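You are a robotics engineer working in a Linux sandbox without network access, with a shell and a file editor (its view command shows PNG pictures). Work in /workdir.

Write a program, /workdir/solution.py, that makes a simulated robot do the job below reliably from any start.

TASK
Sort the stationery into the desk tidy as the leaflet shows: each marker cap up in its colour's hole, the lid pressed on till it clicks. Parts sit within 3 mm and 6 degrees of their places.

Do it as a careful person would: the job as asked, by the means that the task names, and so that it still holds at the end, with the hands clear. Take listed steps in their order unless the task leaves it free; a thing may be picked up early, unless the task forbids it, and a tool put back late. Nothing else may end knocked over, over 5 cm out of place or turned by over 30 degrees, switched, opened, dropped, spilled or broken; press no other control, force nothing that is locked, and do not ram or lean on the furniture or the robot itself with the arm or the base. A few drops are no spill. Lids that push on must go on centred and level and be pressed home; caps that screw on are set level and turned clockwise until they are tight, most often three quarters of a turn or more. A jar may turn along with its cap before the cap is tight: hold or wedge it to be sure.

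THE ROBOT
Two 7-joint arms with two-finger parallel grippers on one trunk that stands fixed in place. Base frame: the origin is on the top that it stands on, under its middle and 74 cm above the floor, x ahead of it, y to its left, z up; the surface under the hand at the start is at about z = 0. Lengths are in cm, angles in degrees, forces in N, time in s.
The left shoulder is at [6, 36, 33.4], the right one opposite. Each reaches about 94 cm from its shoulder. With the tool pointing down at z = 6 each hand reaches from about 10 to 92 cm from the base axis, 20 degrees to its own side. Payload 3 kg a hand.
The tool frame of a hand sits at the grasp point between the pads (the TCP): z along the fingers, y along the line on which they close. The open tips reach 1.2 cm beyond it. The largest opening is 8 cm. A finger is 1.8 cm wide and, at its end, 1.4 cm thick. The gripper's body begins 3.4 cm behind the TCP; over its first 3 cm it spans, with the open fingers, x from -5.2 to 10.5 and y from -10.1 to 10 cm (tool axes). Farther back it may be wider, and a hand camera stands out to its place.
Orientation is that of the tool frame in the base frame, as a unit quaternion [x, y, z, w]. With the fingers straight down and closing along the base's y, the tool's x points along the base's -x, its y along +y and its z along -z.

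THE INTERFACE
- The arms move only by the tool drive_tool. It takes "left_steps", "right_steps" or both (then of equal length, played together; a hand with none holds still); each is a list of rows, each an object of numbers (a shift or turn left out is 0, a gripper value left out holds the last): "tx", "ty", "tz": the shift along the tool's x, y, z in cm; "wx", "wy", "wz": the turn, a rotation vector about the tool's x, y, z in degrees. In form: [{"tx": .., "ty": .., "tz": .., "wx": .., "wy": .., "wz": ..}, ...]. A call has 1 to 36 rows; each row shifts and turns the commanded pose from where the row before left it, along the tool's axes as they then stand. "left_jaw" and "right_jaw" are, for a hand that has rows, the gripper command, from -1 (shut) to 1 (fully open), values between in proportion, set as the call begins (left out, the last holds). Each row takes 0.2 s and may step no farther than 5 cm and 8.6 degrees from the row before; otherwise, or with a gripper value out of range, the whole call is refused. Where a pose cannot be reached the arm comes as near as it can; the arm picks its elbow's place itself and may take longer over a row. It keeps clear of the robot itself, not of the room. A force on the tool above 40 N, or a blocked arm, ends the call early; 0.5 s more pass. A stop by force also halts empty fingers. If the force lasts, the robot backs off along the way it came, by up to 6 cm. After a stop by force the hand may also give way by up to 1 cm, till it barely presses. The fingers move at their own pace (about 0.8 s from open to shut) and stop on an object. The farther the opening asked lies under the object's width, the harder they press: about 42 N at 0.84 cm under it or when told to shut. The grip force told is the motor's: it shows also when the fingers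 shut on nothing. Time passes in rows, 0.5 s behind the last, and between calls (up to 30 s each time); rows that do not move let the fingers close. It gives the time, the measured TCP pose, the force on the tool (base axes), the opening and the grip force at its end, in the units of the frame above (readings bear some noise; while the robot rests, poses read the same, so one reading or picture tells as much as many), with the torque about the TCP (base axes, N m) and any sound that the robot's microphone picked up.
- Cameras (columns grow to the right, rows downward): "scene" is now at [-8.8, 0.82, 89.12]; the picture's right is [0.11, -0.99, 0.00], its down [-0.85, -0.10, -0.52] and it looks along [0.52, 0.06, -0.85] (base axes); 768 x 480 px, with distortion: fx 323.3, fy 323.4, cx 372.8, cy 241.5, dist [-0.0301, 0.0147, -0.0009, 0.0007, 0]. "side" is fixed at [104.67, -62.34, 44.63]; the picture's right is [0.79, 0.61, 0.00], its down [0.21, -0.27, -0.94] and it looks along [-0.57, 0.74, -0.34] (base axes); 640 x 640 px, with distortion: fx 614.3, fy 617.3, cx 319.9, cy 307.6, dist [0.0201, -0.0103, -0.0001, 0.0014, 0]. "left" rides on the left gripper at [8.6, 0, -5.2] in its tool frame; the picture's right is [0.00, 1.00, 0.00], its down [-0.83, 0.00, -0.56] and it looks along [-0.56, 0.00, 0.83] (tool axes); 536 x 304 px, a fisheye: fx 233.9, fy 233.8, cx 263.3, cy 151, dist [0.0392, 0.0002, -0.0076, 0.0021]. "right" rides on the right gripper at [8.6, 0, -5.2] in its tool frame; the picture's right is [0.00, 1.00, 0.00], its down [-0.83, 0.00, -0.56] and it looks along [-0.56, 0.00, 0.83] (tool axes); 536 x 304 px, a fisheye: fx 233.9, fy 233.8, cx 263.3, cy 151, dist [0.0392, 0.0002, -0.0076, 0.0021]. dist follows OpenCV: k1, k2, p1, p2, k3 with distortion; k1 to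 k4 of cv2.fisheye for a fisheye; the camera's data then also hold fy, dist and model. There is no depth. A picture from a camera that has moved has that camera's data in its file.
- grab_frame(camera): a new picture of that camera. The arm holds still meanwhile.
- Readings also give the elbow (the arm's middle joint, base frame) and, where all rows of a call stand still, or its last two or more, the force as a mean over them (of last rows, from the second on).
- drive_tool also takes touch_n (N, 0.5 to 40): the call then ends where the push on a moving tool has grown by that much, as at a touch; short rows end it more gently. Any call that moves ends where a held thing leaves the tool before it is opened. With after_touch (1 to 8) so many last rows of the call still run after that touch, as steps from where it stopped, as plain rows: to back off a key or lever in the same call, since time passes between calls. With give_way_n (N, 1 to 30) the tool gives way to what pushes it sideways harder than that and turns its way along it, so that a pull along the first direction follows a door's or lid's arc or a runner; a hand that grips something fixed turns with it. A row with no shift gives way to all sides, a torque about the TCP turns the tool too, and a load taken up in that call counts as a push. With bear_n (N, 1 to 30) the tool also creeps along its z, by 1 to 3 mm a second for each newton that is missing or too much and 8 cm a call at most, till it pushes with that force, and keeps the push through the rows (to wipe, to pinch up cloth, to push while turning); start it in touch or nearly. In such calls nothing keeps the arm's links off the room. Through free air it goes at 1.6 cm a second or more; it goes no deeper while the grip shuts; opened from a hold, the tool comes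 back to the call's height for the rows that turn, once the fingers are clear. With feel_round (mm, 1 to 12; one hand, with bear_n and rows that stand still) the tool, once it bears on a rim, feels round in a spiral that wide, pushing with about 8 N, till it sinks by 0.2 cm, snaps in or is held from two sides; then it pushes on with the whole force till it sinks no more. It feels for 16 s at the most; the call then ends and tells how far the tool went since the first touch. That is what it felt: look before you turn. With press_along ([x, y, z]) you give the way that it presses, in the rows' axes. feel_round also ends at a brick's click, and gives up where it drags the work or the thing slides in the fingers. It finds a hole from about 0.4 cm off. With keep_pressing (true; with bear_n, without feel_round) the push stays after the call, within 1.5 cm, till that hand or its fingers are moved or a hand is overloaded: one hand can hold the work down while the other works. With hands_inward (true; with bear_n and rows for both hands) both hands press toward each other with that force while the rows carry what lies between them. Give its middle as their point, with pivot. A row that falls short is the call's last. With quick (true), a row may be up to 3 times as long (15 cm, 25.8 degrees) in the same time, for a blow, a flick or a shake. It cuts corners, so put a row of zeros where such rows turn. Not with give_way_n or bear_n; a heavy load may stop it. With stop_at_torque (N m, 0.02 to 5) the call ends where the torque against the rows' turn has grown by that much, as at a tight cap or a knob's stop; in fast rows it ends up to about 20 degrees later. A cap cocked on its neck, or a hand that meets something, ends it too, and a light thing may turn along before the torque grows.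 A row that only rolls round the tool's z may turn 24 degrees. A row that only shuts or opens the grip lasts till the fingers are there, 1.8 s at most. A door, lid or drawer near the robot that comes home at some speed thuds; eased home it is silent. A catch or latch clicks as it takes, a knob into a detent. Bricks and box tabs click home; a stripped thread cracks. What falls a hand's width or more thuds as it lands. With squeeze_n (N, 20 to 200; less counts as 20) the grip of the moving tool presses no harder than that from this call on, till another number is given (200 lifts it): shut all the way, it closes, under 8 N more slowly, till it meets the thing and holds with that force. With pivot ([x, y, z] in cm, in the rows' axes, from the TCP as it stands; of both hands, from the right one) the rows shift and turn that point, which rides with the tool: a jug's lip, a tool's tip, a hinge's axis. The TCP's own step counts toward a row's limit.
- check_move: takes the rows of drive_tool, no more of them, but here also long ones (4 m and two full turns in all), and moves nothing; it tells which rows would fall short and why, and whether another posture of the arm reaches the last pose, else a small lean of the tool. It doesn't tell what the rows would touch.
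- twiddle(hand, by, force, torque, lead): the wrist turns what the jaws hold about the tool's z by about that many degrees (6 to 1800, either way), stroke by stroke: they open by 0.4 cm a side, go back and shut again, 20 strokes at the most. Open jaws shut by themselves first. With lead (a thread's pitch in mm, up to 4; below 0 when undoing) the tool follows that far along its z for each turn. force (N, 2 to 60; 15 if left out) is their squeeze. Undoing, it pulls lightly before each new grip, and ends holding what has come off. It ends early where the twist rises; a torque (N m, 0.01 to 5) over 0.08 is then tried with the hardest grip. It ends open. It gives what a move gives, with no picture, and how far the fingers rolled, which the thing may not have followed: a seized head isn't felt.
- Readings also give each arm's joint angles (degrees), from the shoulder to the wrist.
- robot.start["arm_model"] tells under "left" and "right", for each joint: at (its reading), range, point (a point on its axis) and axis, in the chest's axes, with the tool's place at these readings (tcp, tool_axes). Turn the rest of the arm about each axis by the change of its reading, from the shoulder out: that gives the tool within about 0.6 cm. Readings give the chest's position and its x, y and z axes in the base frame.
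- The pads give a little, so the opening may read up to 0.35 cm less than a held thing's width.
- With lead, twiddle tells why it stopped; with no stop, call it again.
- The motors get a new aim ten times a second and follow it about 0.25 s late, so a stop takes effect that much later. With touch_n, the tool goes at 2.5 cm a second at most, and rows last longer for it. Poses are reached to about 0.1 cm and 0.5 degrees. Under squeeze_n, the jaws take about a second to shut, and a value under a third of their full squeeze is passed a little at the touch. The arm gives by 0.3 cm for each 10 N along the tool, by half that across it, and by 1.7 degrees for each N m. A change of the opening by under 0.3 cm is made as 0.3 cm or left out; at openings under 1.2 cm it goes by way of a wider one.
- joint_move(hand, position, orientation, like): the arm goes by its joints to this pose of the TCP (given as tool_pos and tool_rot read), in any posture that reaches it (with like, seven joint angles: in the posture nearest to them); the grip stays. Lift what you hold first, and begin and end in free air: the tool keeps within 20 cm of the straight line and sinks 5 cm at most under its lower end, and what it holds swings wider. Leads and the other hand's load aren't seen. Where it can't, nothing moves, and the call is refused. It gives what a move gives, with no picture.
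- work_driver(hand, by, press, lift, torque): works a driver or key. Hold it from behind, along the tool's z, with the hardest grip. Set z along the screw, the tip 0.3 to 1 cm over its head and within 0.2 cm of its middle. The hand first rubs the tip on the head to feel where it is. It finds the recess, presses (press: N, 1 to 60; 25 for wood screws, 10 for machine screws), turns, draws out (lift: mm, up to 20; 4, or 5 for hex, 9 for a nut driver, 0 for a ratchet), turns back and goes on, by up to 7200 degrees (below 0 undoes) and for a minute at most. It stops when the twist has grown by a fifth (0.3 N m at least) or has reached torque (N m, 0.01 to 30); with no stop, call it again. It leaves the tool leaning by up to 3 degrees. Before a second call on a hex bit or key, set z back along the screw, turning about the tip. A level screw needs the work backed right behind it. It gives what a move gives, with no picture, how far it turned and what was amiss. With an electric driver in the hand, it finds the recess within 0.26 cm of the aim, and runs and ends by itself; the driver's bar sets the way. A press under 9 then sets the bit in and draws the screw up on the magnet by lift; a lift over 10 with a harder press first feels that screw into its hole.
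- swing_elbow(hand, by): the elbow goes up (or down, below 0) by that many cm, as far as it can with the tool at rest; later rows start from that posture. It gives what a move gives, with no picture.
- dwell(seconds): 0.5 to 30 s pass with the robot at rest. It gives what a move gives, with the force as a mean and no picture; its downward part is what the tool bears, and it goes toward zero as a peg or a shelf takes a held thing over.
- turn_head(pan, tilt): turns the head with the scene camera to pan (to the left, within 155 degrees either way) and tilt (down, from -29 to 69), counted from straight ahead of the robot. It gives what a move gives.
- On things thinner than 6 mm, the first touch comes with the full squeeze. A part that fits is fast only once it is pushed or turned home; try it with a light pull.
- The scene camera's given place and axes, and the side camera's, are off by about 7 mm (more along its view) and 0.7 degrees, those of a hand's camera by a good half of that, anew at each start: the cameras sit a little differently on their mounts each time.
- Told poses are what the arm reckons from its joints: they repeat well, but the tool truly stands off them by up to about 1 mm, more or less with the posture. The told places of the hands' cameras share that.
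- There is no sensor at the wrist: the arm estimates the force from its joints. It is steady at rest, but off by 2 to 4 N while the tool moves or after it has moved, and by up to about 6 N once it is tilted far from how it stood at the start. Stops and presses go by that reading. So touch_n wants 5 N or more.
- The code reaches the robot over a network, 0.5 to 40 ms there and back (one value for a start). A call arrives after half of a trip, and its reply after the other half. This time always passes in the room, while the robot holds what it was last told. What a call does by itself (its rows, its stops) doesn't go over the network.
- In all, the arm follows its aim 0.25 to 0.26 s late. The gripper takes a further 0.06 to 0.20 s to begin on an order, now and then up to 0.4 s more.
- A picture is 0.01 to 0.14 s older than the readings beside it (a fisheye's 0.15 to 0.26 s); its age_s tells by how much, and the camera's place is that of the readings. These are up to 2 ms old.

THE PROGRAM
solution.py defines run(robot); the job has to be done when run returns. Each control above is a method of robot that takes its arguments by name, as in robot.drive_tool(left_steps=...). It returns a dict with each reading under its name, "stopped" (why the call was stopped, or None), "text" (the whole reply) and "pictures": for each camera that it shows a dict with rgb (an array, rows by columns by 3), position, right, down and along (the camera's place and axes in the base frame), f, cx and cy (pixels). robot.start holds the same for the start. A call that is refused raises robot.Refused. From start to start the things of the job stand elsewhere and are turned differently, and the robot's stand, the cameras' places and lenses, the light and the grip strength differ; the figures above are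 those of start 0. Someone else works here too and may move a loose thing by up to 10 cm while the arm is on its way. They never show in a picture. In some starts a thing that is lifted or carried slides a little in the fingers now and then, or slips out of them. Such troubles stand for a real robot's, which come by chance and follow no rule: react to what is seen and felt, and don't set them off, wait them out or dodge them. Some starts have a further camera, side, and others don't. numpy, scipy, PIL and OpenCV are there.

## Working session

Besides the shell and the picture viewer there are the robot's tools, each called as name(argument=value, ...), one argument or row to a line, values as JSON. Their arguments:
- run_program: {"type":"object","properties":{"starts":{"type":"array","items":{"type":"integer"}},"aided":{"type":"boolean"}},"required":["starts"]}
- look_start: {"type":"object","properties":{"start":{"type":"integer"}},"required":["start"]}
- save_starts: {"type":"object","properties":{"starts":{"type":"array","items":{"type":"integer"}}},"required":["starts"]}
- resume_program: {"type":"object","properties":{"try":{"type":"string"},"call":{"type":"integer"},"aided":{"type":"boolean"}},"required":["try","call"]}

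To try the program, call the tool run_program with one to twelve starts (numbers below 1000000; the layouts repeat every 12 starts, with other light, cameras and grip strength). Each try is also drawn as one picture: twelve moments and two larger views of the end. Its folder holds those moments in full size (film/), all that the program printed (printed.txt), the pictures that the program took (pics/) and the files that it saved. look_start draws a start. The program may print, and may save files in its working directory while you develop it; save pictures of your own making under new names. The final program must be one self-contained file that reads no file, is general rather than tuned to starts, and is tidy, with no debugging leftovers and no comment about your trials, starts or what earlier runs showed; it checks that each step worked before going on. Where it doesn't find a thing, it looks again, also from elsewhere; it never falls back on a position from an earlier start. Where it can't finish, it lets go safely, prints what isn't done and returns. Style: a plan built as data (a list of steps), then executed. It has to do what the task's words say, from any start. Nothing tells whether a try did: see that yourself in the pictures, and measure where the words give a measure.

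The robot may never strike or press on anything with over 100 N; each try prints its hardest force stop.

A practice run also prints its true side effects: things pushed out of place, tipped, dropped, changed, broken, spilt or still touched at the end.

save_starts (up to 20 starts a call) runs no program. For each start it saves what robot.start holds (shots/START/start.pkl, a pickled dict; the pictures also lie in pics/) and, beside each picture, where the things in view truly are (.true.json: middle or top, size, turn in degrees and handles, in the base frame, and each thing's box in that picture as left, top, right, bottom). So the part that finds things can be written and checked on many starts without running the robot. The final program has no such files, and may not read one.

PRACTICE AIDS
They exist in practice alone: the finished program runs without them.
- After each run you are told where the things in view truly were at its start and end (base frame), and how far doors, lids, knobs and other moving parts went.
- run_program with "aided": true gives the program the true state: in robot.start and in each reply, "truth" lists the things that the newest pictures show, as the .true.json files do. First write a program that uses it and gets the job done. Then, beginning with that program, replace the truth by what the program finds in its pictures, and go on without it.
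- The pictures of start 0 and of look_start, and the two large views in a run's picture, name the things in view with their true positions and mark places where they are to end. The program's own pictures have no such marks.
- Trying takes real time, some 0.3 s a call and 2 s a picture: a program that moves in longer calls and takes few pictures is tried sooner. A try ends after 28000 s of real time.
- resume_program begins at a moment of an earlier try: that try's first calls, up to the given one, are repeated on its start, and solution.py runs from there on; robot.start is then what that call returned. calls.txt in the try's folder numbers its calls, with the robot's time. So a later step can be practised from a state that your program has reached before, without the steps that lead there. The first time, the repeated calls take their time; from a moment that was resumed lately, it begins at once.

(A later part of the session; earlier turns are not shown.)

```bash
cd /workdir && cat src/25_vision.py
```

```text
# ---------------------------------------------------------------- pictures

BOARD, WALL = 0.9, 70.0
FLOORS = 0.0, BOARD, 1.9, 2.6, 6.5  # the bench, the board, the floors and tops of the low things on it, and the rim of the case
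BENCH, BEYOND = ((20, -45), (82, 68)), ((3, -60), (85, 68))
LANDMARKS = ("base", "case", "lid", "grid", "first memo block", "second memo block", "red marker", "green marker", "blue marker")
SURE, PLAIN, ENOUGH = 0.6, 0.8, 25  # the merits from which a fit is believed and is beyond doubt, and the count of edges
SHADE = (-0.07, 0.08, -0.24)
LOOKS = {  # middle and spread of log(red / green), log(blue / green) and log(brightness), taken against the wood
    "wood": ((0.03, -0.07, -0.1), (0.05, 0.07, 0.25)), "paper": ((-0.08, 0.2, 0.25), (0.05, 0.05, 0.2)),
    "brown": ((0.2, -0.2, -0.55), (0.08, 0.12, 0.25)),
    "frost": ((-0.2, 0.27, 0.24), (0.045, 0.04, 0.12)), "white": ((-0.16, 0.23, 0.45), (0.05, 0.04, 0.16)),
    "slate": ((-0.2, 0.28, -0.35), (0.05, 0.05, 0.25)), "soot": ((-0.15, 0.22, -1.6), (0.12, 0.16, 0.33)),
    "black": ((-0.15, 0.22, -1.15), (0.1, 0.12, 0.3)), "pink": ((0.3, 0.28, 0.1), (0.05, 0.04, 0.25)),
    "lime": ((-0.27, -0.37, -0.2), (0.05, 0.06, 0.25)), "red": ((0.75, 0.16, -0.3), (0.15, 0.07, 0.25)),
    "green": ((-0.8, -0.15, -0.35), (0.16, 0.1, 0.25)), "blue": ((-0.38, 0.88, -0.25), (0.1, 0.14, 0.25)),
}


class View:
    """One picture of a hand's camera. The camera stands at told @ hand.mount @ offset, with a known drift taken out of told."""

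    def __init__(self, picture, hand, drift=shift()):
        self.hand, self.tool, self.known_drift = hand, inverse(drift) @ hand.pose, drift
        axes = Rotation.from_matrix(np.transpose([picture["right"], picture["down"], picture["along"]]))
        self.told, self.offset = inverse(drift) @ frame(axes.as_matrix(), picture["position"]), np.eye(4)
        self.focal, self.centre = np.array([picture["f"], picture["fy"]]), np.array([picture["cx"], picture["cy"]])
        self.bend = np.r_[picture["dist"][3::-1], 1]
        image = cv2.GaussianBlur(np.asarray(picture["rgb"], np.float32), (0, 0), 0.6)
        height, width = image.shape[:2]
        self.field = cv2.circle(np.zeros((height, width), np.uint8), (width // 2, height // 2), int(0.47 * width), 1, -1)
        cv2.rectangle(self.field, (0, 0), (width - 1, height - 1), 0, 7)
        parts = np.array([box(2.3, 10.3, (-10, -3.3)), *hand_boxes(hand.opening)[4:] + [[0], [0.15]]])
        self.open = self.field * self.beside(parts, inverse(self.tool) @ self.told @ hand.mount)
        red, green, blue = np.log(image + 8).transpose(2, 0, 1)
        darker = cv2.morphologyEx(cv2.GaussianBlur(red, (0, 0), 1), cv2.MORPH_BLACKHAT, np.ones((55, 55), np.uint8))
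        self.tints = np.dstack([red - green, blue - green, (red + green + blue) / 3, darker])
        warm, pale = self.tints[..., 0], self.tints[..., 1]
        woody = (warm > -0.1) & (warm < 0.4) & (pale < -0.1) & (pale > -0.8) & (green > 3.6)
        self.tints[..., :3] -= np.median(self.tints[woody, :3], axis=0) if woody.sum() > 1000 else (0.15, -0.35, 4.7)
        self.image = image * 110 / np.median(image[woody] if woody.sum() > 1000 else image)

    @property
    def camera(self):
        return self.told @ self.hand.mount @ self.offset

    @property
    def drift(self):
        """Takes a pose in the room to the pose that the arm has to be told, near where it stood."""
        return self.known_drift @ self.told @ self.hand.mount @ inverse(self.camera)

    def nudge(self, twist):
        self.offset = self.offset @ from_twist(twist)

    def project(self, points):
        radius = np.hypot(points[..., 0], points[..., 1]) + 1e-9
        angle = np.minimum(np.arctan2(radius, points[..., 2]), 1.4)
        return points[..., :2] * (angle * np.polyval(self.bend, angle ** 2) / radius)[..., None] * self.focal + self.centre

    def rays(self, pixels):
        flat, angles = (pixels - self.centre) / self.focal, np.linspace(0, 1.4, 50)
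        angle = np.interp(np.linalg.norm(flat, axis=1), angles * np.polyval(self.bend, angles ** 2), angles)
        return np.c_[unit(flat) * np.sin(angle)[:, None], np.cos(angle)]

    def beside(self, boxes, lens):
        """Which pixels show none of the boxes, in whose frame the camera has the given pose."""
        height, width = self.field.shape
        pixels = np.dstack(np.meshgrid(np.arange(1, width, 2), np.arange(1, height, 2)))
        covered = hidden(lens[:3, 3], apply(lens, 80 * self.rays(pixels.reshape(-1, 2))), boxes).reshape(pixels.shape[:2])
        return cv2.resize(1 - covered.astype(np.uint8), (width, height), interpolation=cv2.INTER_NEAREST)

    def shows(self, pixels, shape=None):
        return sample(self.field if shape is FINGERS else self.open, pixels) > 0


def sample(image, pixels):
    if not pixels.size:
        return np.zeros(pixels.shape[:-1] + image.shape[2:])
    flat = pixels.reshape(len(pixels), -1, 2).astype(np.float32)
    values = cv2.remap(image, flat[..., 0], flat[..., 1], cv2.INTER_LINEAR, borderMode=cv2.BORDER_REPLICATE)
    return values.reshape(pixels.shape[:-1] + image.shape[2:])


def likeness(tints, colour):
    """How well tints fit a colour, in the light or in shade, from 0 to 1. Slate has to be darker than what lies round it."""
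    middle, scatter = np.array(LOOKS[colour], np.float32)
    off, shade = (tints[..., :3] - middle) / scatter, np.float32(SHADE) / scatter
    fit = np.exp(-np.maximum((off ** 2).sum(-1) - (off @ shade) ** 2 / (1 + shade @ shade) - 4, 0) / 8)
    return fit * np.clip(tints[..., 3] / 0.15 - 0.6, 0, 1) if colour == "slate" else fit


def facing_edges(shape, eye):
    """The edges of a shape that an eye (in the shape's frame) faces: points, ways, steps across both faces."""
    point, way, one, across_one, other, across_other = (shape.edges[:, i:i + 3] for i in range(0, 18, 3))
    kind, radius = shape.edges[:, 18], shape.edges[:, 19:]
    ray = unit(eye - point)
    sees_one, sees_other = (ray * one).sum(1) > 0, (ray * other).sum(1) > 0
    keep = np.select([kind == CONVEX, kind == OUTLINE, kind >= SIDE], [sees_one | sees_other, sees_one != sees_other, True],
                     sees_one & sees_other)
    keep &= np.abs((ray * way).sum(1)) < 0.94
    aside = unit(np.cross(way, ray))
    out = np.cross(aside, way) * np.sqrt(np.maximum(1 - radius ** 2, 0)) + aside * radius
    band = (kind == BAND)[:, None]
    point = point + np.where(band, 0.84 * out, aside * radius)
    way = np.where(band, np.cross(way, out), way)
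    plain = (sees_one & sees_other & (kind < SIDE))[:, None]
    return point[keep], way[keep], np.where(plain, [across_one, across_other], np.nan)[:, keep]


class Thing:
    """A thing in the room: it has a pose, or a grip (its pose in the tool frame) while a hand holds it."""

    def __init__(self, name, shape, hand=None, grip=None):
        self.name, self.shape, self.hand, self.grip = name, shape, hand, grip
        self.pose = self.parent = self.first_grip = self.origin = None

    @property
    def middle(self):
        return apply(self.pose, self.shape.middle)

    @property
    def foot(self):
        return apply(self.pose, self.shape.hull)[:, 2].min()

    @property
    def stand(self):
        """Its pose without its place on the bench."""
        return shift(*-self.pose[:2, 3]) @ self.pose

    def like(self, pose):
        """Of the poses in which it looks as it does, the one that is turned most like the given one."""
        return min((self.pose @ spin for spin in self.shape.spins), key=lambda own: gap(own, pose)[1])

    def seen_from(self, view):
        if self.hand:
            tool = view.tool if self.hand is view.hand else self.hand.pose
            return inverse(view.told @ view.hand.mount) @ tool @ self.grip
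        return inverse(view.camera) @ self.pose

    def pivot(self):
        """The frame in which it is nudged, seen from the thing: the tool's, or level through its middle."""
        return inverse(self.grip) if self.hand else inverse(self.pose) @ shift(*self.middle)

    def nudge(self, twist):
        if self.hand:
            self.grip = from_twist(twist) @ self.grip
        else:
            self.pose = shift(*self.middle) @ from_twist(twist) @ shift(*-self.middle) @ self.pose


def spread(across, up, tilt, yaw):
    return np.r_[across, across, up, np.radians([tilt, tilt, yaw])]


MOUNT = spread(0.35, 0.35, 0.4, 0.4)
JITTER = spread(0.05, 0.05, 0.08, 0.08)
LEVEL = spread(0.35, 0.005, 0.05, 3)
FREE = spread(0.35, 0.25, 4, 3)
TUMBLED = spread(0.45, 0.5, 8, 5)


class Sight:
    """The edges of one thing in one picture, and how strong the picture's edges are to either side of each."""

    def __init__(self, view, thing, others, reach):
        self.view, self.thing, self.others = view, thing, others
        self.pose = thing.seen_from(view)
        point, way, across = facing_edges(thing.shape, inverse(self.pose)[:3, 3])
        pixel = view.project(apply(self.pose, point))
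        along = unit(view.project(apply(self.pose, point + 0.05 * way)) - pixel)
        normal = along[:, ::-1] * (-1, 1)
        widths = ((view.project(apply(self.pose, point + across)) - pixel) * normal).sum(2)
        keep = self.in_sight(point) & ~(np.abs(widths) < 2.5).any(0)
        self.point, self.pixel, self.normal, along = point[keep], pixel[keep], normal[keep], along[keep]
        self.count = len(self.point)
        if self.count:
            seen = apply(self.pose, self.point)
            self.slope = np.stack([((view.project(seen + 1e-3 * axis) - self.pixel) * self.normal).sum(1) / 1e-3
                                   for axis in np.eye(3)], 1)
            steps = np.arange(-reach - 1, reach + 1.1, 0.5)
            strip = (self.pixel[:, None, None] + steps[:, None, None] * self.normal[:, None, None]
                     + np.arange(-2, 3)[:, None] * along[:, None, None])
            profile = sample(view.image, strip).mean(2)
            self.steps, self.strength = steps[2:-2], np.linalg.norm(profile[:, 4:] - profile[:, :-4], axis=2) / 2

    def in_sight(self, points):
        seen = apply(self.pose, points)
        keep = self.view.shows(self.view.project(seen), self.thing.shape) & (np.linalg.norm(seen, axis=1) < 50)
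        nearer = seen - 0.3 * unit(seen)
        for other in self.others:
            if keep.any() and (other is not self.thing or other.shape.hides_itself):
                back = inverse(other.seen_from(self.view))
                keep[keep] = ~hidden(back[:3, 3], apply(back, nearer[keep]), other.shape.boxes - [[0], [0.07]])
        return keep

    def lever(self, loose):
        """Pixels by which each edge moves for a twist of the thing, or else of the camera."""
        pivot, sense = (self.thing.pivot(), 1) if loose is self.thing else (inverse(self.pose), -1)
        slope = sense * self.slope @ (self.pose @ pivot)[:3, :3]
        return np.c_[slope, np.cross(apply(inverse(pivot), self.point), slope)]

    def misses(self):
        """How far off the nearest edge of the picture lies for each, and how far that can be trusted."""
        before, at, after = self.strength[:, :-2], self.strength[:, 1:-1], self.strength[:, 2:]
        steps = self.steps[1:-1]
        merit = np.where((at >= before) & (at > after), np.minimum(at, 25) * np.exp(-1.4 * (steps / steps[-1]) ** 2), 0)
        best = np.arange(self.count), merit.argmax(1)
        miss = steps[best[1]] + 0.25 * (before - after)[best] / np.minimum((before - 2 * at + after)[best], -1e-6)
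        trust = np.where(merit[best] > 0, np.clip((at[best] - 2) / 8, 0, 1), 0)
        return np.where(trust > 0, miss, 0), trust

    def colours(self):
        """The colour that each spot in sight should have, and how well it has it."""
        spots = self.thing.shape.spots
        facing = (unit(inverse(self.pose)[:3, 3] - spots[:, :3]) * spots[:, 3:6]).sum(1)
        spots = spots[self.in_sight(spots[:, :3]) & ((facing > 0.2) | (facing == 0))]
        tints = sample(self.view.tints, self.view.project(apply(self.pose, spots[:, :3])))
        return [(spot[6], likeness(tint, COLOURS[int(spot[6])])) for tint, spot in zip(tints, spots)]


class Chart:
    """Pictures laid over each other on level planes, to find things from above."""

    CELL, LEVEL = 0.3, 0.6

    def __init__(self, views, low, high):
        self.views, self.layers, self.masks = views, {}, {view: view.open for view in views}
        self.places = np.dstack(np.meshgrid(*(np.arange(a, b, self.CELL) for a, b in zip(low, high)), indexing="ij"))

    @classmethod
    def around(cls, views, point, reach=18):
        return cls(views, point[:2] - reach, point[:2] + reach)

    def without(self, things):
        """This chart, with all that the pictures show of some things left blank."""
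        chart = copy.copy(self)
        chart.layers, chart.masks = {}, dict(self.masks)
        for view, thing in itertools.product(self.views, things):
            chart.masks[view] = chart.masks[view] * view.beside(thing.shape.boxes + [[0], [0.2]], inverse(thing.seen_from(view)))
        return chart

    def layer(self, level, colour):
        """How well each place on a plane fits a colour or, with none, its edges by twice their angle."""
        if (level, colour) not in self.layers:
            points = np.dstack([self.places, np.full(self.places.shape[:2], level * self.LEVEL)])
            total, weights = 0, 0.1
            for view in self.views:
                seen = apply(inverse(view.camera), points)
                pixels = view.project(seen)
                weight = view.shows(pixels) * (30 / np.maximum(np.linalg.norm(seen, axis=2), 22)) ** 4
                if colour:
                    value = likeness(sample(view.tints, pixels), colour)
                else:
                    along_x, along_y = np.gradient(sample(view.image, pixels), axis=(0, 1))
                    double = ((along_x + 1j * along_y) ** 2).sum(2)
                    value = double / (np.abs(double) + 30)
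                total, weights = total + weight * value * sample(self.masks[view], pixels), weights + weight
            value = total / weights
            self.layers[level, colour] = [cv2.GaussianBlur(part.astype(np.float32), (0, 0), 0.9) for part in (value.real, value.imag)]
        return self.layers[level, colour]

    def candidates(self, shape, rest, count):
        """The likeliest poses of a shape that stands as given, at any place and heading."""
        point, way, _ = facing_edges(shape, apply(inverse(rest), [0.15, 0.15, 35]))
        point, way, normals = apply(rest, point), way @ rest[:3, :3].T, shape.spots[:, 3:6]
        spots = shape.spots[normals @ rest[2, :3] >= 0.45 * np.linalg.norm(normals, axis=1)]
        usable = np.flatnonzero((np.abs(way[:, 2]) < 0.9) & (point[:, 2] < rest[2, 3] + 10.5))
        if not len(usable):
            return []
        usable = usable[np.linspace(0, len(usable) - 1, 50).astype(int)]
        reach = np.linalg.norm(point[:, :2], axis=1).max()
< truncated lines 272-307 >
... thing in self.things.values() if thing.hand or thing.pose is not None]

    def riders(self, thing):
        """All that has been put into a thing."""
        return [rider for child in self.known() if child.parent is thing for rider in [child, *self.riders(child)]]

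    def tidy(self):
        return [self["base"], *self.riders(self["base"])]

    @contextlib.contextmanager
    def as_one(self, thing):
        """Within this, a thing and its riders count as one piece; if that is lost, it is taken to stand as it stood."""
        shape, before = thing.shape, thing.pose
        places = {rider: inverse(before) @ rider.pose for rider in self.riders(thing)}
        thing.shape = shape.joined([(rider.shape, place) for rider, place in places.items()])
        for rider in places:
            rider.pose = None
        yield
        thing.shape, thing.pose = shape, before if thing.pose is None else thing.pose
        for rider, place in places.items():
            rider.pose = thing.pose @ place

    def sights(self, views, things, reach):
        others = [thing for thing in self.known() if thing.name != "leaflet"]
        sights = [Sight(view, thing, others, reach) for view in views for thing in things if thing.hand in (None, view.hand)]
        return [sight for sight in sights if sight.count > 3]

    def support(self, thing, views):
        """The shares of a thing's edges and colours that the pictures bear out, and how many edges they show."""
        sights = self.sights(views, [thing], 3)
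        if not sights:
            return 0.0, 0.0, 0
        miss, trust = np.hstack([sight.misses() for sight in sights])
        spots = np.reshape([spot for sight in sights for spot in sight.colours()], (-1, 2))
        colours = [(spots[spots[:, 0] == colour, 1].sum() + 0.6) / ((spots[:, 0] == colour).sum() + 1) for colour in set(spots[:, 0])]
        return np.mean(np.minimum(2 * trust, 1) / (1 + (miss / 1.2) ** 4)), min(colours, default=0.6), len(miss)

    def catch(self, loose, doubt, views, things):
        """Move a thing or a view to where most edges meet edges of the pictures, up to some two doubts away."""
        sights = self.sights(views, things, 2)
        if not sights:
            return
        swing = np.linalg.norm(np.vstack([sight.lever(loose) for sight in sights]) * doubt, axis=1)
        sights = self.sights(views, things, np.clip(np.ceil(2.5 * np.percentile(swing, 80)), 4, 40))
        lever, steps = np.vstack([sight.lever(loose) for sight in sights]), sights[0].steps
        strength = np.vstack([sight.strength for sight in sights]).astype(np.float32)
        merit = np.maximum(strength - 0.7 * cv2.blur(strength, (15, 1)), 0)
        merit = cv2.GaussianBlur(merit / (merit + 4), (0, 0), sigmaX=1.5, sigmaY=1e-3)
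        rows = np.arange(len(lever))[::1 + len(lever) // 400]
        dice = np.random.default_rng(0)
        tries = dice.normal(size=(3000, 6))
        for width in (0.3, 0.2, 0.12, 0.07, 0.04, 0.02):
            column = np.clip(np.rint(2 * ((tries * doubt) @ lever[rows].T - steps[0])), 0, len(steps) - 1).astype(int)
            score = merit[rows, column].mean(1) - 0.004 * (tries ** 2).sum(1)
            best = tries[np.argsort(-score)[:int(100 * width) + 1]]
            tries = np.vstack([best, np.repeat(best, 1200 // len(best), 0)])
            tries[len(best):] += width * dice.normal(size=tries[len(best):].shape)
        loose.nudge(best[0] * doubt)

    def fit(self, doubts, views, things, reaches=(4, 3, 2)):
        """Fit things, views and cameras (each with how far it may be off) to the pictures' edges, by least squares."""
        columns = {loose: np.arange(6) + 6 * count for count, loose in enumerate(doubts)}
        stiffness = np.hstack(list(doubts.values())) ** -2
        total = np.hstack([to_twist(loose.offset) if loose in views else np.zeros(6) for loose in doubts])
        for reach in reaches:
            matrix, pull = np.diag(stiffness), -stiffness * total
            for sight in self.sights(views, things, reach):
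                moving = [sight.thing, sight.view.hand] + ([] if sight.thing.hand else [sight.view])
                moving = [loose for loose in moving if loose in doubts]
                if moving:
                    miss, trust = sight.misses()
                    weight = 3 * trust / (1 + (4 * miss / reach) ** 2) / (1 + sight.count / 100)
                    lever = np.hstack([sight.lever(loose) for loose in moving])
                    where = np.hstack([columns[loose] for loose in moving])
                    matrix[np.ix_(where, where)] += lever.T @ (lever * weight[:, None])
                    pull[where] += lever.T @ (weight * miss)
            step = np.linalg.solve(matrix, pull)
            total += step
            for loose, where in columns.items():
                loose.nudge(step[where])

    def calibrate(self, views, reaches):
        """Find how the cameras truly sit on the hands, from pictures of the open fingers and the known things."""
        mounts = {view.hand: MOUNT for view in views}
        doubts = {**mounts, **{thing: spread(0.6, 0.01, 0.05, 2) for thing in self.known()}, **{view: JITTER for view in views}}
        self.fit(doubts, views, self.known() + [hand.fingers for hand in mounts], reaches)

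    def align(self, view, things, doubt, slack):
        """True the place of one picture's camera on things that stand still, if it shows enough of them."""
        if sum(sight.count for sight in self.sights([view], things, 2)) > ENOUGH:
            self.catch(view, doubt, [view], things)
            self.fit({view: slack}, [view], things)

    def taken(self, thing):
        """Whether a thing's middle lies where another thing is known to be."""
        for other in self.known():
            if other is not thing and not other.hand and other.name != "holder":
                shape, core = other.shape, apply(inverse(other.pose), [thing.middle, thing.middle + 0.5 * Z])
                outline = shape.boxes if other.parent or other.name == "base" else np.array([[shape.middle, shape.half]])
                if box_distance(core, outline).max() < 0.25:
                    return True
        return False

    def merit(self, thing, views):
        """How well the pictures bear out a thing's pose, from 0 to 1."""
        edges, colours, count = self.support(thing, views)
        return edges * min(1.0, colours / 0.6) * count / (count + 3)

    def upset(self, thing, views):
        """Whether the pictures show that a thing is no longer where it is taken to be."""
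        edges, _, count = self.support(thing, views)
        return count > 30 and edges < SURE

    def refine(self, thing, views, doubt):
        """Fit a thing from near where it is taken to be. Tells the merit."""
        self.catch(thing, doubt, views, [thing])
        self.fit({thing: doubt}, views, [thing])
        return self.merit(thing, views)

    def trials(self, thing, chart, stands, doubt):
        """The best fits of a thing on a chart, as (rank, merit, pose): where it is taken to be, and where it seems to be."""
        guesses = sorted((guess for stand in stands for guess in chart.candidates(thing.shape, stand, 6)), key=lambda guess: -guess[0])
        if thing.pose is not None:
            guesses.insert(0, (guesses[0][0] + 0.1, thing.pose))
        trials = []
        for likelihood, thing.pose in guesses:
            if len(trials) < min(3 + len(stands), 24) and not self.taken(thing):
                merit = self.refine(thing, chart.views, doubt)
                if doubt is TUMBLED:
                    merit = self.refine(thing, chart.views, FREE)
                if not self.taken(thing):
                    trials.append((merit + 0.5 * likelihood, merit, thing.pose))
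        thing.pose = None
        return trials

    def search(self, thing, chart, stands, doubt):
        """Find a thing on a chart. Where it isn't found, its pose is None."""
        _, merit, pose = max(self.trials(thing, chart, stands, doubt), key=lambda trial: trial[0], default=(0, 0, None))
        thing.pose = pose if merit > SURE else None
        return merit > SURE

    def hunt(self, thing, chart):
        """Where a thing may be on a chart, at rest or however it may have fallen: poses with their shapes, best first."""
        usual, fallen, trials, sites = SHAPES[thing.name], FALLEN[thing.name], [], []
        blanked = chart.without([other for other in self.known() if other is not thing and other.name not in ("base", "case")])
        ways = [(fallen, fallen.rests, FLOORS, FREE), (fallen, fallen.attitudes(), (BOARD, 2.3), TUMBLED)]
        if usual.rests is not fallen.rests:
            ways.insert(0, (usual, usual.rests, FLOORS, FREE))
        for source, (thing.shape, rests, floors, doubt) in itertools.product((chart, blanked), ways):
            stands = [shift(z=z) @ rest for rest in rests for z in floors] + ([] if thing.pose is None else [thing.stand])
            for rank, merit, thing.pose in self.trials(thing, source, stands, doubt):
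                if merit > SURE and thing.foot > -0.6:
                    scarcity = ENOUGH / (ENOUGH + self.support(thing, chart.views)[2])
                    trials.append((rank - scarcity - 0.08 * (doubt is TUMBLED), thing.pose, thing.shape))
            thing.pose = None
        for _, pose, shape in sorted(trials, key=lambda trial: -trial[0]):
            if all(np.linalg.norm(apply(pose, shape.middle) - apply(site, shape.middle)) > 2 for site, _ in sites):
                sites.append((pose, shape))
        return sites[:3]

    def tell_apart(self, thing, views):
        """Of the poses in which a thing looks much the same, take the one that the pictures bear out best."""
        fits = [(0, thing.pose)]
        for thing.pose in [thing.pose @ twin for twin in thing.shape.twins if lean(thing.pose @ twin) < 135]:
            for doubt in (spread(0.5, 0.5, 2, 2), FREE):
                self.refine(thing, views, doubt)
            edges, colours, _ = self.support(thing, views)
            fits.append((edges + 0.5 * colours, thing.pose))
        thing.pose = max(fits, key=lambda fit: fit[0])[1]

    def assign(self, things, chart, doubt, least):
        """Find several things that lie on the board, each at a site of its own, so that they fit best all told."""
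        for thing in things:
            thing.pose = None
        sites, poses, ranks = [], {}, np.zeros((len(things), 4 * len(things)))
        for row, thing in enumerate(things):
            for rank, merit, pose in self.trials(thing, chart, [shift(z=BOARD) @ thing.shape.rests[0]], doubt):
                sites.append(apply(pose, thing.shape.middle)[:2])
                column = np.argmax(np.linalg.norm(sites - sites[-1], axis=1) < min(2.4, thing.shape.half[:2].min() + 1))
                if merit > least and rank > ranks[row, column]:
                    ranks[row, column], poses[row, column] = rank, pose
        for row, column in zip(*linear_sum_assignment(-ranks)):
            things[row].pose = poses.get((row, column))

    def rest(self, thing, views, floor=shift(z=BOARD), rests=None, favour=0.07):
        """Where a thing may as well be at rest on a floor as the way it was fitted, take it to be so. Tells the merit."""
        merit, fitted, shape = self.merit(thing, views), thing.pose, thing.shape
        stands = ((inverse(floor) @ fitted @ spin @ inverse(rest), rest) for rest in rests or shape.rests for spin in shape.spins)
        stand, rest = min(stands, key=lambda pair: round(lean(pair[0]), 3))
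        if lean(stand) < 14 and abs(stand[2, 3]) < 0.7:
            level = floor @ turn(Z, heading(stand)) @ rest
            thing.pose = shift(*(apply(fitted, shape.middle) - apply(level, shape.middle))[:2]) @ level
            if self.refine(thing, views, LEVEL) < merit - favour:
                thing.pose = fitted
        return self.merit(thing, views)

    def survey(self, above, aslant):
        """Find the things and true the cameras, from pictures of the whole bench."""
        views = above + aslant
        for hand in dict.fromkeys(view.hand for view in views):
            self.catch(hand, MOUNT * (1, 1, 1, 0, 0, 0), views, [hand.fingers])
        self.assign([self[name] for name in LANDMARKS], Chart(above, *BENCH), LEVEL, 0.3)
        self.calibrate(above, (8, 6, 4, 3))
        for view in aslant:
            self.align(view, self.known(), spread(0.5, 0.4, 0.3, 0.3), spread(3, 3, 1, 1))
        self.calibrate(views, (4, 4, 4, 3, 3, 2))
        self.assign([thing for thing in self.things.values() if len(thing.shape.edges)], Chart(views, *BENCH), FREE, SURE)
        for thing in self.known():
            self.rest(thing, views)
        self.calibrate(views, (3, 2, 2))
        first, second = self["first divider"].pose, self["second divider"].pose
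        if first is not None and second is not None:
            self["holder"].pose = shift(*(first + second)[:2, 3] / 2, BOARD) @ turn(Z, heading(first))

    def clearance(self, tool, opening, load=None, grip=None, skip=()):
        """The least distance from the gripper, with a load if given, to the things of the room."""
        bodies = [(tool, *hand_body(round(opening, 1)))]
        if load:
            bodies.append((tool @ grip, load.shape.boxes, load.shape.hull))
        least = 5.0
        for pose, boxes, hull in bodies:
            points = apply(pose, hull)
            least = min(least, WALL - points[:, 1].max())
            for thing in self.known():
                if not thing.hand and thing is not load and thing not in skip:
                    inside = apply(inverse(thing.pose), points)
                    near = (np.abs(inside - thing.shape.middle) < thing.shape.half + least + 1).all(1)
                    if near.any():
                        least = min(least, box_distance(inside[near], thing.shape.boxes).min(),
                                    box_distance(apply(inverse(pose) @ thing.pose, thing.shape.hull), boxes).min())
        return least

    def distances(self, points, skip=None):
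        """How far each point is from the nearest thing."""
        things = [thing for thing in self.known() if not thing.hand and thing is not skip]
        return np.min([WALL - points[:, 1], *(box_distance(apply(inverse(thing.pose), points), thing.shape.boxes) for thing in things)], 0)

    def elbow_room(self, points):
        """The least distance from the limbs of an arm to the board and the things."""
        return min(self.distances(points).min(), points[:, 2].min() - BOARD) - 6.5

    def way_out(self, thing):
        """The short shift that takes a thing farthest from what lies round it."""
        def freedom(way):
            distances = self.distances(apply(way @ thing.pose, thing.shape.hull), thing)
            return np.minimum(distances, 4).mean() + min(distances.min(), 0)

        return max((shift(*apply(turn(Z, yaw), 2.5 * X)) for yaw in range(0, 360, 30)), key=freedom)
```

```bash
cd /workdir && sed -n 268,312p src/25_vision.py; cat src/30_chain.py src/35_hand.py src/40_plan.py
```

```text
        if not len(usable):
            return []
        usable = usable[np.linspace(0, len(usable) - 1, 50).astype(int)]
        reach = np.linalg.norm(point[:, :2], axis=1).max()
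        border, size = int(reach / self.CELL) + 8, self.places.shape[:2]
        period = 360 / (shape.turns if lean(rest) < 1 else 1)
        yaws = np.linspace(0, period, int(period / min(10, 45 / reach)), endpoint=False)
        scores = np.zeros((len(yaws), size[0] + 2 * border, size[1] + 2 * border), np.float32)
        for score, yaw in zip(scores, yaws):
            def add(place, value, share):
                i, j = border - np.rint(place[:2] / self.CELL).astype(int)
                score[i:i + size[0], j:j + size[1]] += np.float32(share) * value

            spin = turn(Z, yaw)
            for place, (x, y, _) in zip(apply(spin, point[usable]), apply(spin, way[usable])):
                double = -complex(x, y) ** 2 / (x * x + y * y) / len(usable)
                for part, share in zip(self.layer(round(place[2] / self.LEVEL), None), (double.real, double.imag)):
                    add(place, part, share)
            for place, spot in zip(apply(spin @ rest, spots[:, :3]), spots):
                add(place, self.layer(round(place[2] / self.LEVEL), COLOURS[int(spot[6])])[0], 0.6 / len(spots))
        scores, found = scores[:, border:-border, border:-border], []
        for _ in range(count):
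            k, i, j = np.unravel_index(scores.argmax(), scores.shape)
            found.append((scores[k, i, j], shift(*self.places[i, j]) @ turn(Z, yaws[k]) @ rest))
            near = np.abs((yaws - yaws[k] + period / 2) % period - period / 2) < 30
            scores[near, max(i - 7, 0):i + 8, max(j - 7, 0):j + 8] = -1
        return found


class Room:
    """Where the things are, as far as the pictures have told."""

    def __init__(self):
        self.things = {name: Thing(name, shape) for name, shape in SHAPES.items()}

    def __getitem__(self, name):
        return self.things[name]

    def known(self):
        return [thing for thing in self.things.values() if thing.hand or thing.pose is not None]

    def riders(self, thing):
        """All that has been put into a thing."""
        return [rider for child in self.known() if child.parent is thing for rider in [child, *self.riders(child)]]



# ---------------------------------------------------------------- the arms


class Chain:
    """The kinematics of one arm."""

    EASY = np.array([0.0, 15.0, 0.0, 105.0, 0.0, 70.0, -45.0])
    STIFFNESS = np.array([0.4, 0.3, 1.0, 0.1, 0.5, 0.3, 0.05])

    def __init__(self, model, chest, sign):
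        self.zero, self.plate = np.array(model["at"], float), -9.0 * sign
        self.low, self.high = np.array(model["range"], float).T
        self.points = apply(chest, model["point"])
        self.axes = unit(model["axis"]) @ chest[:3, :3].T
        self.tool = chest @ frame(Rotation.from_matrix(np.transpose(model["tool_axes"])).as_matrix(), model["tcp"])
        self.postures = {}

    def links(self, joints):
        """How each link has moved from where it stood in the model."""
        T, moved = np.eye(4), []
        for point, axis, angle in zip(self.points, self.axes, np.radians(joints - self.zero)):
            R = cv2.Rodrigues(axis * angle)[0]
            T = T @ frame(R, point - R @ point)
            moved.append(T)
        return np.array(moved)

    def pose(self, joints):
        return self.links(joints)[-1] @ self.tool

    def margin(self, joints):
        return np.minimum(joints - self.low, self.high - joints).min()

    def solve(self, goal, joints, rounds=60):
        """Easy joint angles for a pose of the tool, found from the given ones; None if there are none."""
        for count in range(rounds):
            links = self.links(joints)
            now = links[-1] @ self.tool
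            miss = np.r_[(goal[:3, 3] - now[:3, 3]) / 30, cv2.Rodrigues(goal[:3, :3] @ now[:3, :3].T)[0].ravel()]
            axes = np.einsum("kij,kj->ki", links[:, :3, :3], self.axes)
            points = np.einsum("kij,kj->ki", links[:, :3, :3], self.points) + links[:, :3, 3]
            J = np.c_[np.cross(axes, now[:3, 3] - points) / 30, axes].T
            over = np.maximum(joints - self.high + 25, 0) + np.minimum(joints - self.low - 25, 0)
            pull = -np.radians(self.STIFFNESS * (joints - self.EASY) + 8 * over)
            softness = 1 / (self.STIFFNESS + 8 * (over != 0) + 0.5)
            back = softness[:, None] * J.T @ np.linalg.inv(J * softness @ J.T + 1e-4 * np.eye(6))
            drift = softness * pull - back @ J @ (softness * pull) if count < rounds - 6 else 0 * pull
            if np.abs(miss).max() < 2e-3 and np.abs(drift).max() < 0.01:
                return joints
            step = np.degrees(back @ miss + drift)
            joints = np.clip(joints + step / max(1, np.abs(step).max() / 20), self.low + 2, self.high - 2)
        return None

    def effort(self, joints):
        """How awkward a posture is: far from the easy one, near a joint's end, stretched, or reaching across the trunk."""
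        strain = max(0, 15 - self.margin(joints)) / 3 + max(0, 40 - joints[3]) / 3 + max(0, abs(joints[0]) - 42) / 2.5
        return (self.STIFFNESS * (joints - self.EASY) ** 2).sum() / 1000 + strain

    def posture(self, goal):
        """The easiest joint angles for a pose of the tool; None if it is out of reach."""
        key = goal.round(1).tobytes()
        if key not in self.postures:
            found = [self.solve(goal, np.array([0, 15, 0, 105, roll, 70, spin], float))
                     for roll, spin in ((0, -45), (0, 60), (0, -150), (80, 0), (-80, -45))]
            self.postures[key] = min((joints for joints in found if joints is not None), key=self.effort, default=None)
        return self.postures[key]

    def limbs(self, joints):
        """Points along the thick upper arm, the forearm, the plate at its inner side, and the wrist."""
        links = self.links(joints)
        shoulder, elbow, wrist, flange = (apply(links[k], self.points[k]) for k in (1, 3, 5, 6))
        plate = wrist + self.plate * links[5, :3, :3] @ self.axes[5]
        return np.vstack([np.linspace(shoulder, elbow, 6)[3:] - 3 * Z, np.linspace(elbow, wrist, 6),
                          np.linspace(plate, (elbow + wrist) / 2, 4), np.linspace(wrist, flange, 3)])
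class Trouble(Exception):
    """Something went otherwise than meant; the step looks again and starts over."""


class Hand:
    """One arm with its gripper and its camera."""

    TOUCH = 6

    def __init__(self, robot, side):
        self.robot, self.side, self.sign = robot, side, 1 if side == "left" else -1
        chest = frame(np.transpose(robot.start["chest axes"]), robot.start["chest position"])
        self.chain = Chain(robot.start["arm_model"][side], chest, self.sign)
        self.mount, self.load, self.grasp, self.clicked = np.eye(4), None, None, False
        self.fingers = Thing("fingers", FINGERS, self, np.eye(4))
        self.read(robot.start)
        self.lens = inverse(self.pose) @ View(robot.start["pictures"][side], self).told

    def read(self, reply):
        self.pose = frame(Rotation.from_quat(reply[self.side + "_tool_rot"]).as_matrix(), reply[self.side + "_tool_pos"])
        self.joints = np.array(reply[self.side + "_joint angles"], float)
        self.opening = reply[self.side + "_opening"]

    def call(self, control, **arguments):
        """Use one of the robot's controls. True if it ended at a touch that was asked for."""
        try:
            reply = control(**arguments)
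        except self.robot.Refused as refusal:
            raise Trouble(refusal) from None
        self.read(reply)
        heard = [line for line in reply["text"].splitlines() if line.startswith("heard")]
        self.clicked |= any("snap" in line or "click" in line for line in heard)
        if reply["stopped"] and "as much as was asked" not in reply["stopped"]:
            raise Trouble(reply["stopped"])
        return bool(reply["stopped"])

    def nudge(self, twist):
        self.mount = self.mount @ from_twist(twist)

    def picture(self, drift=shift()):
        return View(self.robot.grab_frame(camera=self.side)["pictures"][self.side], self, drift)

    def drive(self, poses, step=3.0, rest=1, opening=None, **options):
        """Go through poses in straight pieces. True if it ended at a touch that was asked for."""
        rows, at = [], self.pose
        for pose in poses:
            distance, angle = gap(at, pose)
            count = int(max(1, np.ceil(distance / step), np.ceil(angle / 8)))
            for ahead in [blend(at, pose, (k + 1) / count) for k in range(count)]:
                twist, at = to_twist(inverse(at) @ ahead), ahead
                rows.append(dict(zip(("tx", "ty", "tz", "wx", "wy", "wz"), [*twist[:3].tolist(), *np.degrees(twist[3:]).tolist()])))
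        rows += [{"tx": 0.0}] * rest
        if opening is not None:
            options[self.side + "_jaw"] = float(np.clip(opening / 4 - 1, -1, 1))
        return any(self.call(self.robot.drive_tool, **{self.side + "_steps": rows[first:first + 36]}, **options)
                   for first in range(0, len(rows), 36))

    def settle(self, pose):
        for _ in range(5):
            distance, angle = gap(self.pose, pose)
            if distance < 0.04 and angle < 0.3:
                return
            self.drive([pose if angle > 0.3 else frame(self.pose[:3, :3], pose[:3, 3])], step=1.5, rest=2)
        if distance > 0.3 or angle > 1.5:
            raise Trouble("the arm doesn't get to its pose")

    def feel(self, pose, step=0.25):
        """Go slowly toward a pose; True if something was touched on the way."""
        return self.drive([pose], step, rest=2, touch_n=self.TOUCH)

    def jaws(self, opening):
        """Open or shut the fingers; they press hardest on a thin wall, which would else swing in them."""
        squeeze = 40 if self.grasp and 0 < self.grasp.width < 0.25 else 25
        self.drive([], rest=8 if opening == 0 else 6, opening=opening, squeeze_n=squeeze)

    def holds(self):
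        """Whether the fingers stand as far apart as the grasp is wide."""
        return abs(self.opening - self.grasp.width) < np.clip(self.grasp.width / 3, 0.12, 0.4)

    def drop(self):
        """Note that the load is no longer held."""
        thing, self.load = self.load, None
        thing.pose, thing.hand = self.pose @ thing.grip, None

    def back_off(self, opening):
        self.jaws(opening)
        self.drive([self.pose @ shift(z=-2.5)], 0.8, rest=0)
        self.drive([self.pose @ shift(z=-4.5)], 2.0, rest=2)

    def repose(self, pose, joints):
        """Take another posture, high in free air."""
        orientation = Rotation.from_matrix(pose[:3, :3]).as_quat().tolist()
        self.call(self.robot.joint_move, hand=self.side, position=pose[:3, 3].tolist(), orientation=orientation, like=joints.tolist())

    def press(self):
        """Push along the fingers, harder and harder, till something clicks."""
        for force in (20, 30):
            if not self.clicked:
                self.drive([], rest=12, bear_n=force)
        if not self.clicked:
            self.drive([self.pose @ shift(z=1.3)], 0.05, touch_n=36)
        return self.clicked

    def aim(self, point, yaw, pitch, distance):
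        """The pose of the tool that has a point in the middle of the picture."""
        camera = turn(Z, yaw) @ DOWN @ turn(Y, pitch) @ self.lens
        return shift(*(np.asarray(point) - distance * camera[:3, 2] - camera[:3, 3])) @ camera @ inverse(self.lens)
# ---------------------------------------------------------------- the plan


@dataclass(frozen=True, eq=False)
class Grasp:
    pose: np.ndarray     # of the tool, in the thing's frame
    width: float = 0.0   # of the thing between the pads; with none, the shut fingertips are laid on it to slide it
    wide: float = 0.0    # the opening on the way in
    loose: float = 0.0   # the opening that lets go
    cost: float = 0.0
    direct: bool = True  # whether the thing may be set in so, without going to the other hand


@dataclass(frozen=True, eq=False)
class Step:
    stage: int           # steps of one stage may be done in any order
    thing: str
    parent: str          # what it goes into
    place: np.ndarray    # its pose in the parent's frame
    grasps: list
    entries: list        # the ways in that are tried in turn, each a list of poses in the frame of its place
    depth: float         # how far it has to be raised to be clear of what stands round its place
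    fall: float = 0.0    # from how high it may be let go where the hand can't follow it down
    snug: bool = True    # whether its place holds it where it belongs once it is down
    press: bool = False  # whether it is pressed till it clicks
    wary: bool = False   # whether it is looked at from three sides before it is taken
    sights: tuple = (shift(z=-4),)  # from where, in the tool's frame, the hand sees the place past what it holds
    weights: tuple = (1, 1, 1)  # how much an error along each axis counts: less where walls hold it and hide its ends
    recheck: int = 0     # a stage whose things are looked at again after this one


def from_above(places, yaws, *widths, cost=0.0):
    """Grasps with the tool pointing down; at a yaw of 0 it closes along the thing's y."""
    return [Grasp(shift(*place) @ turn(Z, yaw) @ DOWN, *widths, cost=cost + (place is not places[0])) for place in places for yaw in yaws]


def on_face(out, places, yaws):
    """The shut fingertips on the side of a thing that lies flat, to drag it."""
    return [Grasp(turn(Z, yaw) @ shift(out, *place) @ turn(Y, -90) @ turn(Z, roll), cost=2.0 * (place is not places[0]))
            for place in places for yaw in yaws for roll in QUARTERS]


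def all_round(name, places, yaws, *widths, axis=Y, backs=(0, 0.5, 1), tilt=50):
    """Grasps for a fallen thing, from any side and closing along an axis; those up to a tilt from its top can set it in."""
    shape, grasps = SHAPES[name], []
    for place, angle, flip, back in itertools.product(places, np.arange(0, 360, 22.5), (0, 180), backs):
        pose = shift(*place) @ turning(Y, axis) @ turn(Y, angle) @ turn(Z, flip) @ shift(z=-back)
        if all(apart((shape.boxes, shape.hull), hand_body(widths[1]), pose @ shift(z=-out)) > 0.15 for out in (0, 0.3, 0.6, 2, 4)):
            cost = 15 + 1.5 * back + 0.2 * np.linalg.norm(place - shape.middle) + abs(np.sin(np.radians(2 * angle)))
            grasps += [Grasp(turn(Z, yaw) @ pose, *widths, cost, lean(pose @ DOWN) < tilt) for yaw in yaws]
    return grasps


def straight(*offsets):
    """Ways in that go straight down, each this far beside the middle of the place."""
    return [[shift(*offset)] for offset in offsets]


def corner_first(half_x, half_y, depth, corners, beside=0.0):
    """Ways in on which one corner dips in with room to spare and slides out to the walls; then the thing is levelled."""
    ways = []
    for a, b in corners:
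        corner = shift(a * half_x, b * half_y)
        tilt = corner @ turn(Y, 20 * a / half_x) @ turn(X, -20 * b / half_y) @ inverse(corner)
        stops = (-0.3, depth + 0.5, tilt), (-0.3, depth - 0.4, tilt), (0.17, depth - 0.4, tilt), (0.17, depth - 0.4, shift()), (0.07, 0, shift())
        ways.append([shift(beside + a * out, b * out, z) @ pose for out, z, pose in stops])
    return ways


def tail_first(*offsets):
    """Ways in for a marker that may hang askew: its tail goes in beside the middle, then the hole sets it upright."""
    return [[shift(*offset, 9.6), shift(*offset, 7.5), shift(z=6), shift()] for offset in offsets]


def either_side(y, z):
    return shift(0, y, z), shift(0, -y, z)


HALF, QUARTERS, SPINS = (0, 180), (0, 90, 180, 270), np.arange(0, 360, 22.5)
POT = ([grasp for y in (3.63, -3.63) for grasp in from_above([(0, y, 8.0)], HALF, 0.3, 2.6, 1.6)]
       + [grasp for x in (3.63, -3.63) for grasp in from_above([(x, 0, 8.0)], (90, 270), 0.3, 2.6, 1.6)]
       + from_above([(0, 0, 8.0)], QUARTERS, 7.6, 8, 8, cost=4)
       + all_round("pot", [(x, 3.63, 8.3) for x in (0, 1, -1)], QUARTERS, 0.3, 2.6, 1.6)
       + all_round("pot", [(0, 0, 1), (2.7, 0, 3)], QUARTERS, 7.55, 8, 8, tilt=0))
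GRID = (from_above([(0, 0, 3.95)], QUARTERS, 0.93, 3, 2.5) + all_round("grid", [(0, 0, 3.9)], (0, 90), 0.93, 3, 2.5)
        + all_round("grid", [(0, 0, 0.7), (2.4, 0, 0.7)], QUARTERS, 6.5, 7.8, 7.5, tilt=0))
MARKER = ([Grasp(turn(Z, spin) @ frame(np.transpose([Z, X, Y]), (0, -0.4, 11.35)), 1.65, 3.2, 2.2) for spin in SPINS]
          + from_above([(0, 0, 12.9)], SPINS[::2], 1.65, 2.4, 2.2, cost=4) + on_face(2.05, [(0, 6.75), (0, 3), (0, 10.5)], SPINS)
          + all_round("red marker", [(0, 0, 11.35), (0, 0, 12.6)], SPINS[:8], 1.65, 2.4, 2.2, backs=(0.4, 0.75), tilt=95)
          + all_round("red marker", [(0, 0, z) for z in (1, 3, 5, 7, 9)], SPINS[:8], 1.65, 2.4, 2.2, backs=(0.4, 0.75), tilt=0))
CASE = ([grasp for y in (4.475, -4.475) for grasp in from_above([(0, y, 3.5)], HALF, 0.28, 2.4, 1.4)]
        + all_round("case", [(0, 4.475, 3.7)], HALF, 0.28, 2.4, 1.4)
        + all_round("case", [(0, 3.8, 2.3)], HALF, 4.6, 6, 5.6, axis=Z, tilt=0))
DIVIDER = (from_above([(0, 0, 3.5)], (90, 270), 0.2, 1.9, 1.3) + on_face(1.3, [(0, 1.95), (0, 0.8), (0, 3.1), (3, 1.95), (-3, 1.95)], HALF)
           + all_round("first divider", [(0, y, 3.3) for y in (0, 1.5, 2.8)], HALF, 0.2, 1.9, 1.3, axis=X, backs=(0.2, 0.6))
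           + all_round("first divider", [(0, 3.3, 1.95)], HALF, 3.9, 5, 5, axis=Z, backs=(0.5, 1.05), tilt=0))
MEMO = (from_above([(0, 0, 2.05), (0, 1.8, 2.05), (0, -1.8, 2.05)], (90, 270), 5.05, 6.4, 6)
        + from_above([(0, 0, 2.05)], HALF, 7.55, 8, 8, cost=3) + from_above([(0, 0, 2.9)], QUARTERS)
        + all_round("first memo block", [(0, 0, 1), (0, 2.6, 1)], HALF, 5.05, 6, 6, axis=X, backs=(0.5, 1))
        + all_round("first memo block", [(1.8, 2, 0.85), (1.8, -2, 0.85)], HALF, 1.7, 3, 3, axis=Z, backs=[0], tilt=0))
CLIP = (from_above([(0, -2.5, 1.5)], (90, 270), 4.05, 5.4, 5) + from_above([(0, 0, 1.2)], HALF, 7.0, 8, 8, cost=3)
        + from_above([(0, 0.9, 1.75)], HALF) + all_round("pink clip", [(0, -2.5, 0.8)], [0], 4.05, 5, 5, axis=X, backs=(0.5, 0.9)))
LID = from_above([(0, 0, 2.55)], HALF, 1.36, 3.2, 3) + all_round("lid", [(0, 0, 2.3)], [0], 1.36, 3.2, 3)

ROUND = straight((0, 0), (0, 0), (0, 0.2), (0, -0.2), (0.2, 0), (-0.2, 0), *(np.multiply(SIGNS, 0.2)))
INTO_HOLE = ROUND[:2] + tail_first((0, 0.35), (0, -0.35), (0.3, 0), (-0.3, 0), (0, 0.7), (0, -0.7))
INTO_SLOT = straight((0, 0)) + [way for count, beside in enumerate((0, 0.12, -0.12, 0, 0.25, -0.25))
                                for way in corner_first(1, 4.25, 4.2, [(0, (-1) ** count)], beside)]

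PLAN = [
    Step(1, "pot", "base", shift(-11.8, 0, 1.0), POT, corner_first(3.75, 3.75, 0.8, SIGNS), depth=0.8),
    Step(2, "grid", "pot", shift(z=6.8), GRID, ROUND, depth=2.2, snug=False),
    *(Step(3, colour + " marker", "grid", shift(*HOLES[colour], -6.4), MARKER, INTO_HOLE, depth=13.6,
           sights=(shift(z=-10) @ turn(Y, -30),), recheck=3) for colour in ("green", "blue", "red", "black")),
    Step(4, "case", "base", shift(5.2, 0, 1.0), CASE, corner_first(10.2, 4.6, 0.8, SIGNS), depth=0.8, wary=True,
         sights=either_side(7, -4)),
    *(Step(5, name, "case", shift(x, 0, 0.4), DIVIDER, INTO_SLOT, depth=4.2, fall=2.8, wary=True, weights=(1, 0.3, 1))
      for name, x in (("first divider", -3.76), ("second divider", 3.76))),
    Step(6, "first memo block", "case", shift(z=0.4), MEMO, ROUND, depth=4.2, fall=4.3, snug=False),
    Step(7, "second memo block", "case", shift(z=2.1), MEMO, ROUND, depth=2.5, fall=4.0, snug=False),
    Step(8, "pink clip", "case", shift(-6.9, 0, 0.4), CLIP, straight((0.1, -0.1), (0, 0)), depth=4.2, fall=4.8, snug=False),
    Step(8, "green clip", "case", shift(6.9, 0, 0.4), CLIP, ROUND, depth=4.2, fall=4.8, snug=False),
    Step(9, "lid", "case", shift(z=3.8), LID, ROUND, depth=0.8, press=True, sights=either_side(9, -4), recheck=3),
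]

# Where each hand's camera looks at first: x, y from the middle of that hand's half, yaw, pitch, distance.
SURVEY = [(57, 15, 0, 30, 34), (57, 0, 0, 30, 34), (57, -13, 0, 24, 34), (52, -10, 60, 10, 26),
          (51, -6, -85, 28, 25), (36, -12, -170, 0, 30), (46, 6, -170, 0, 28)]
HALVES = {"left": 33.0, "right": -7.0}
```

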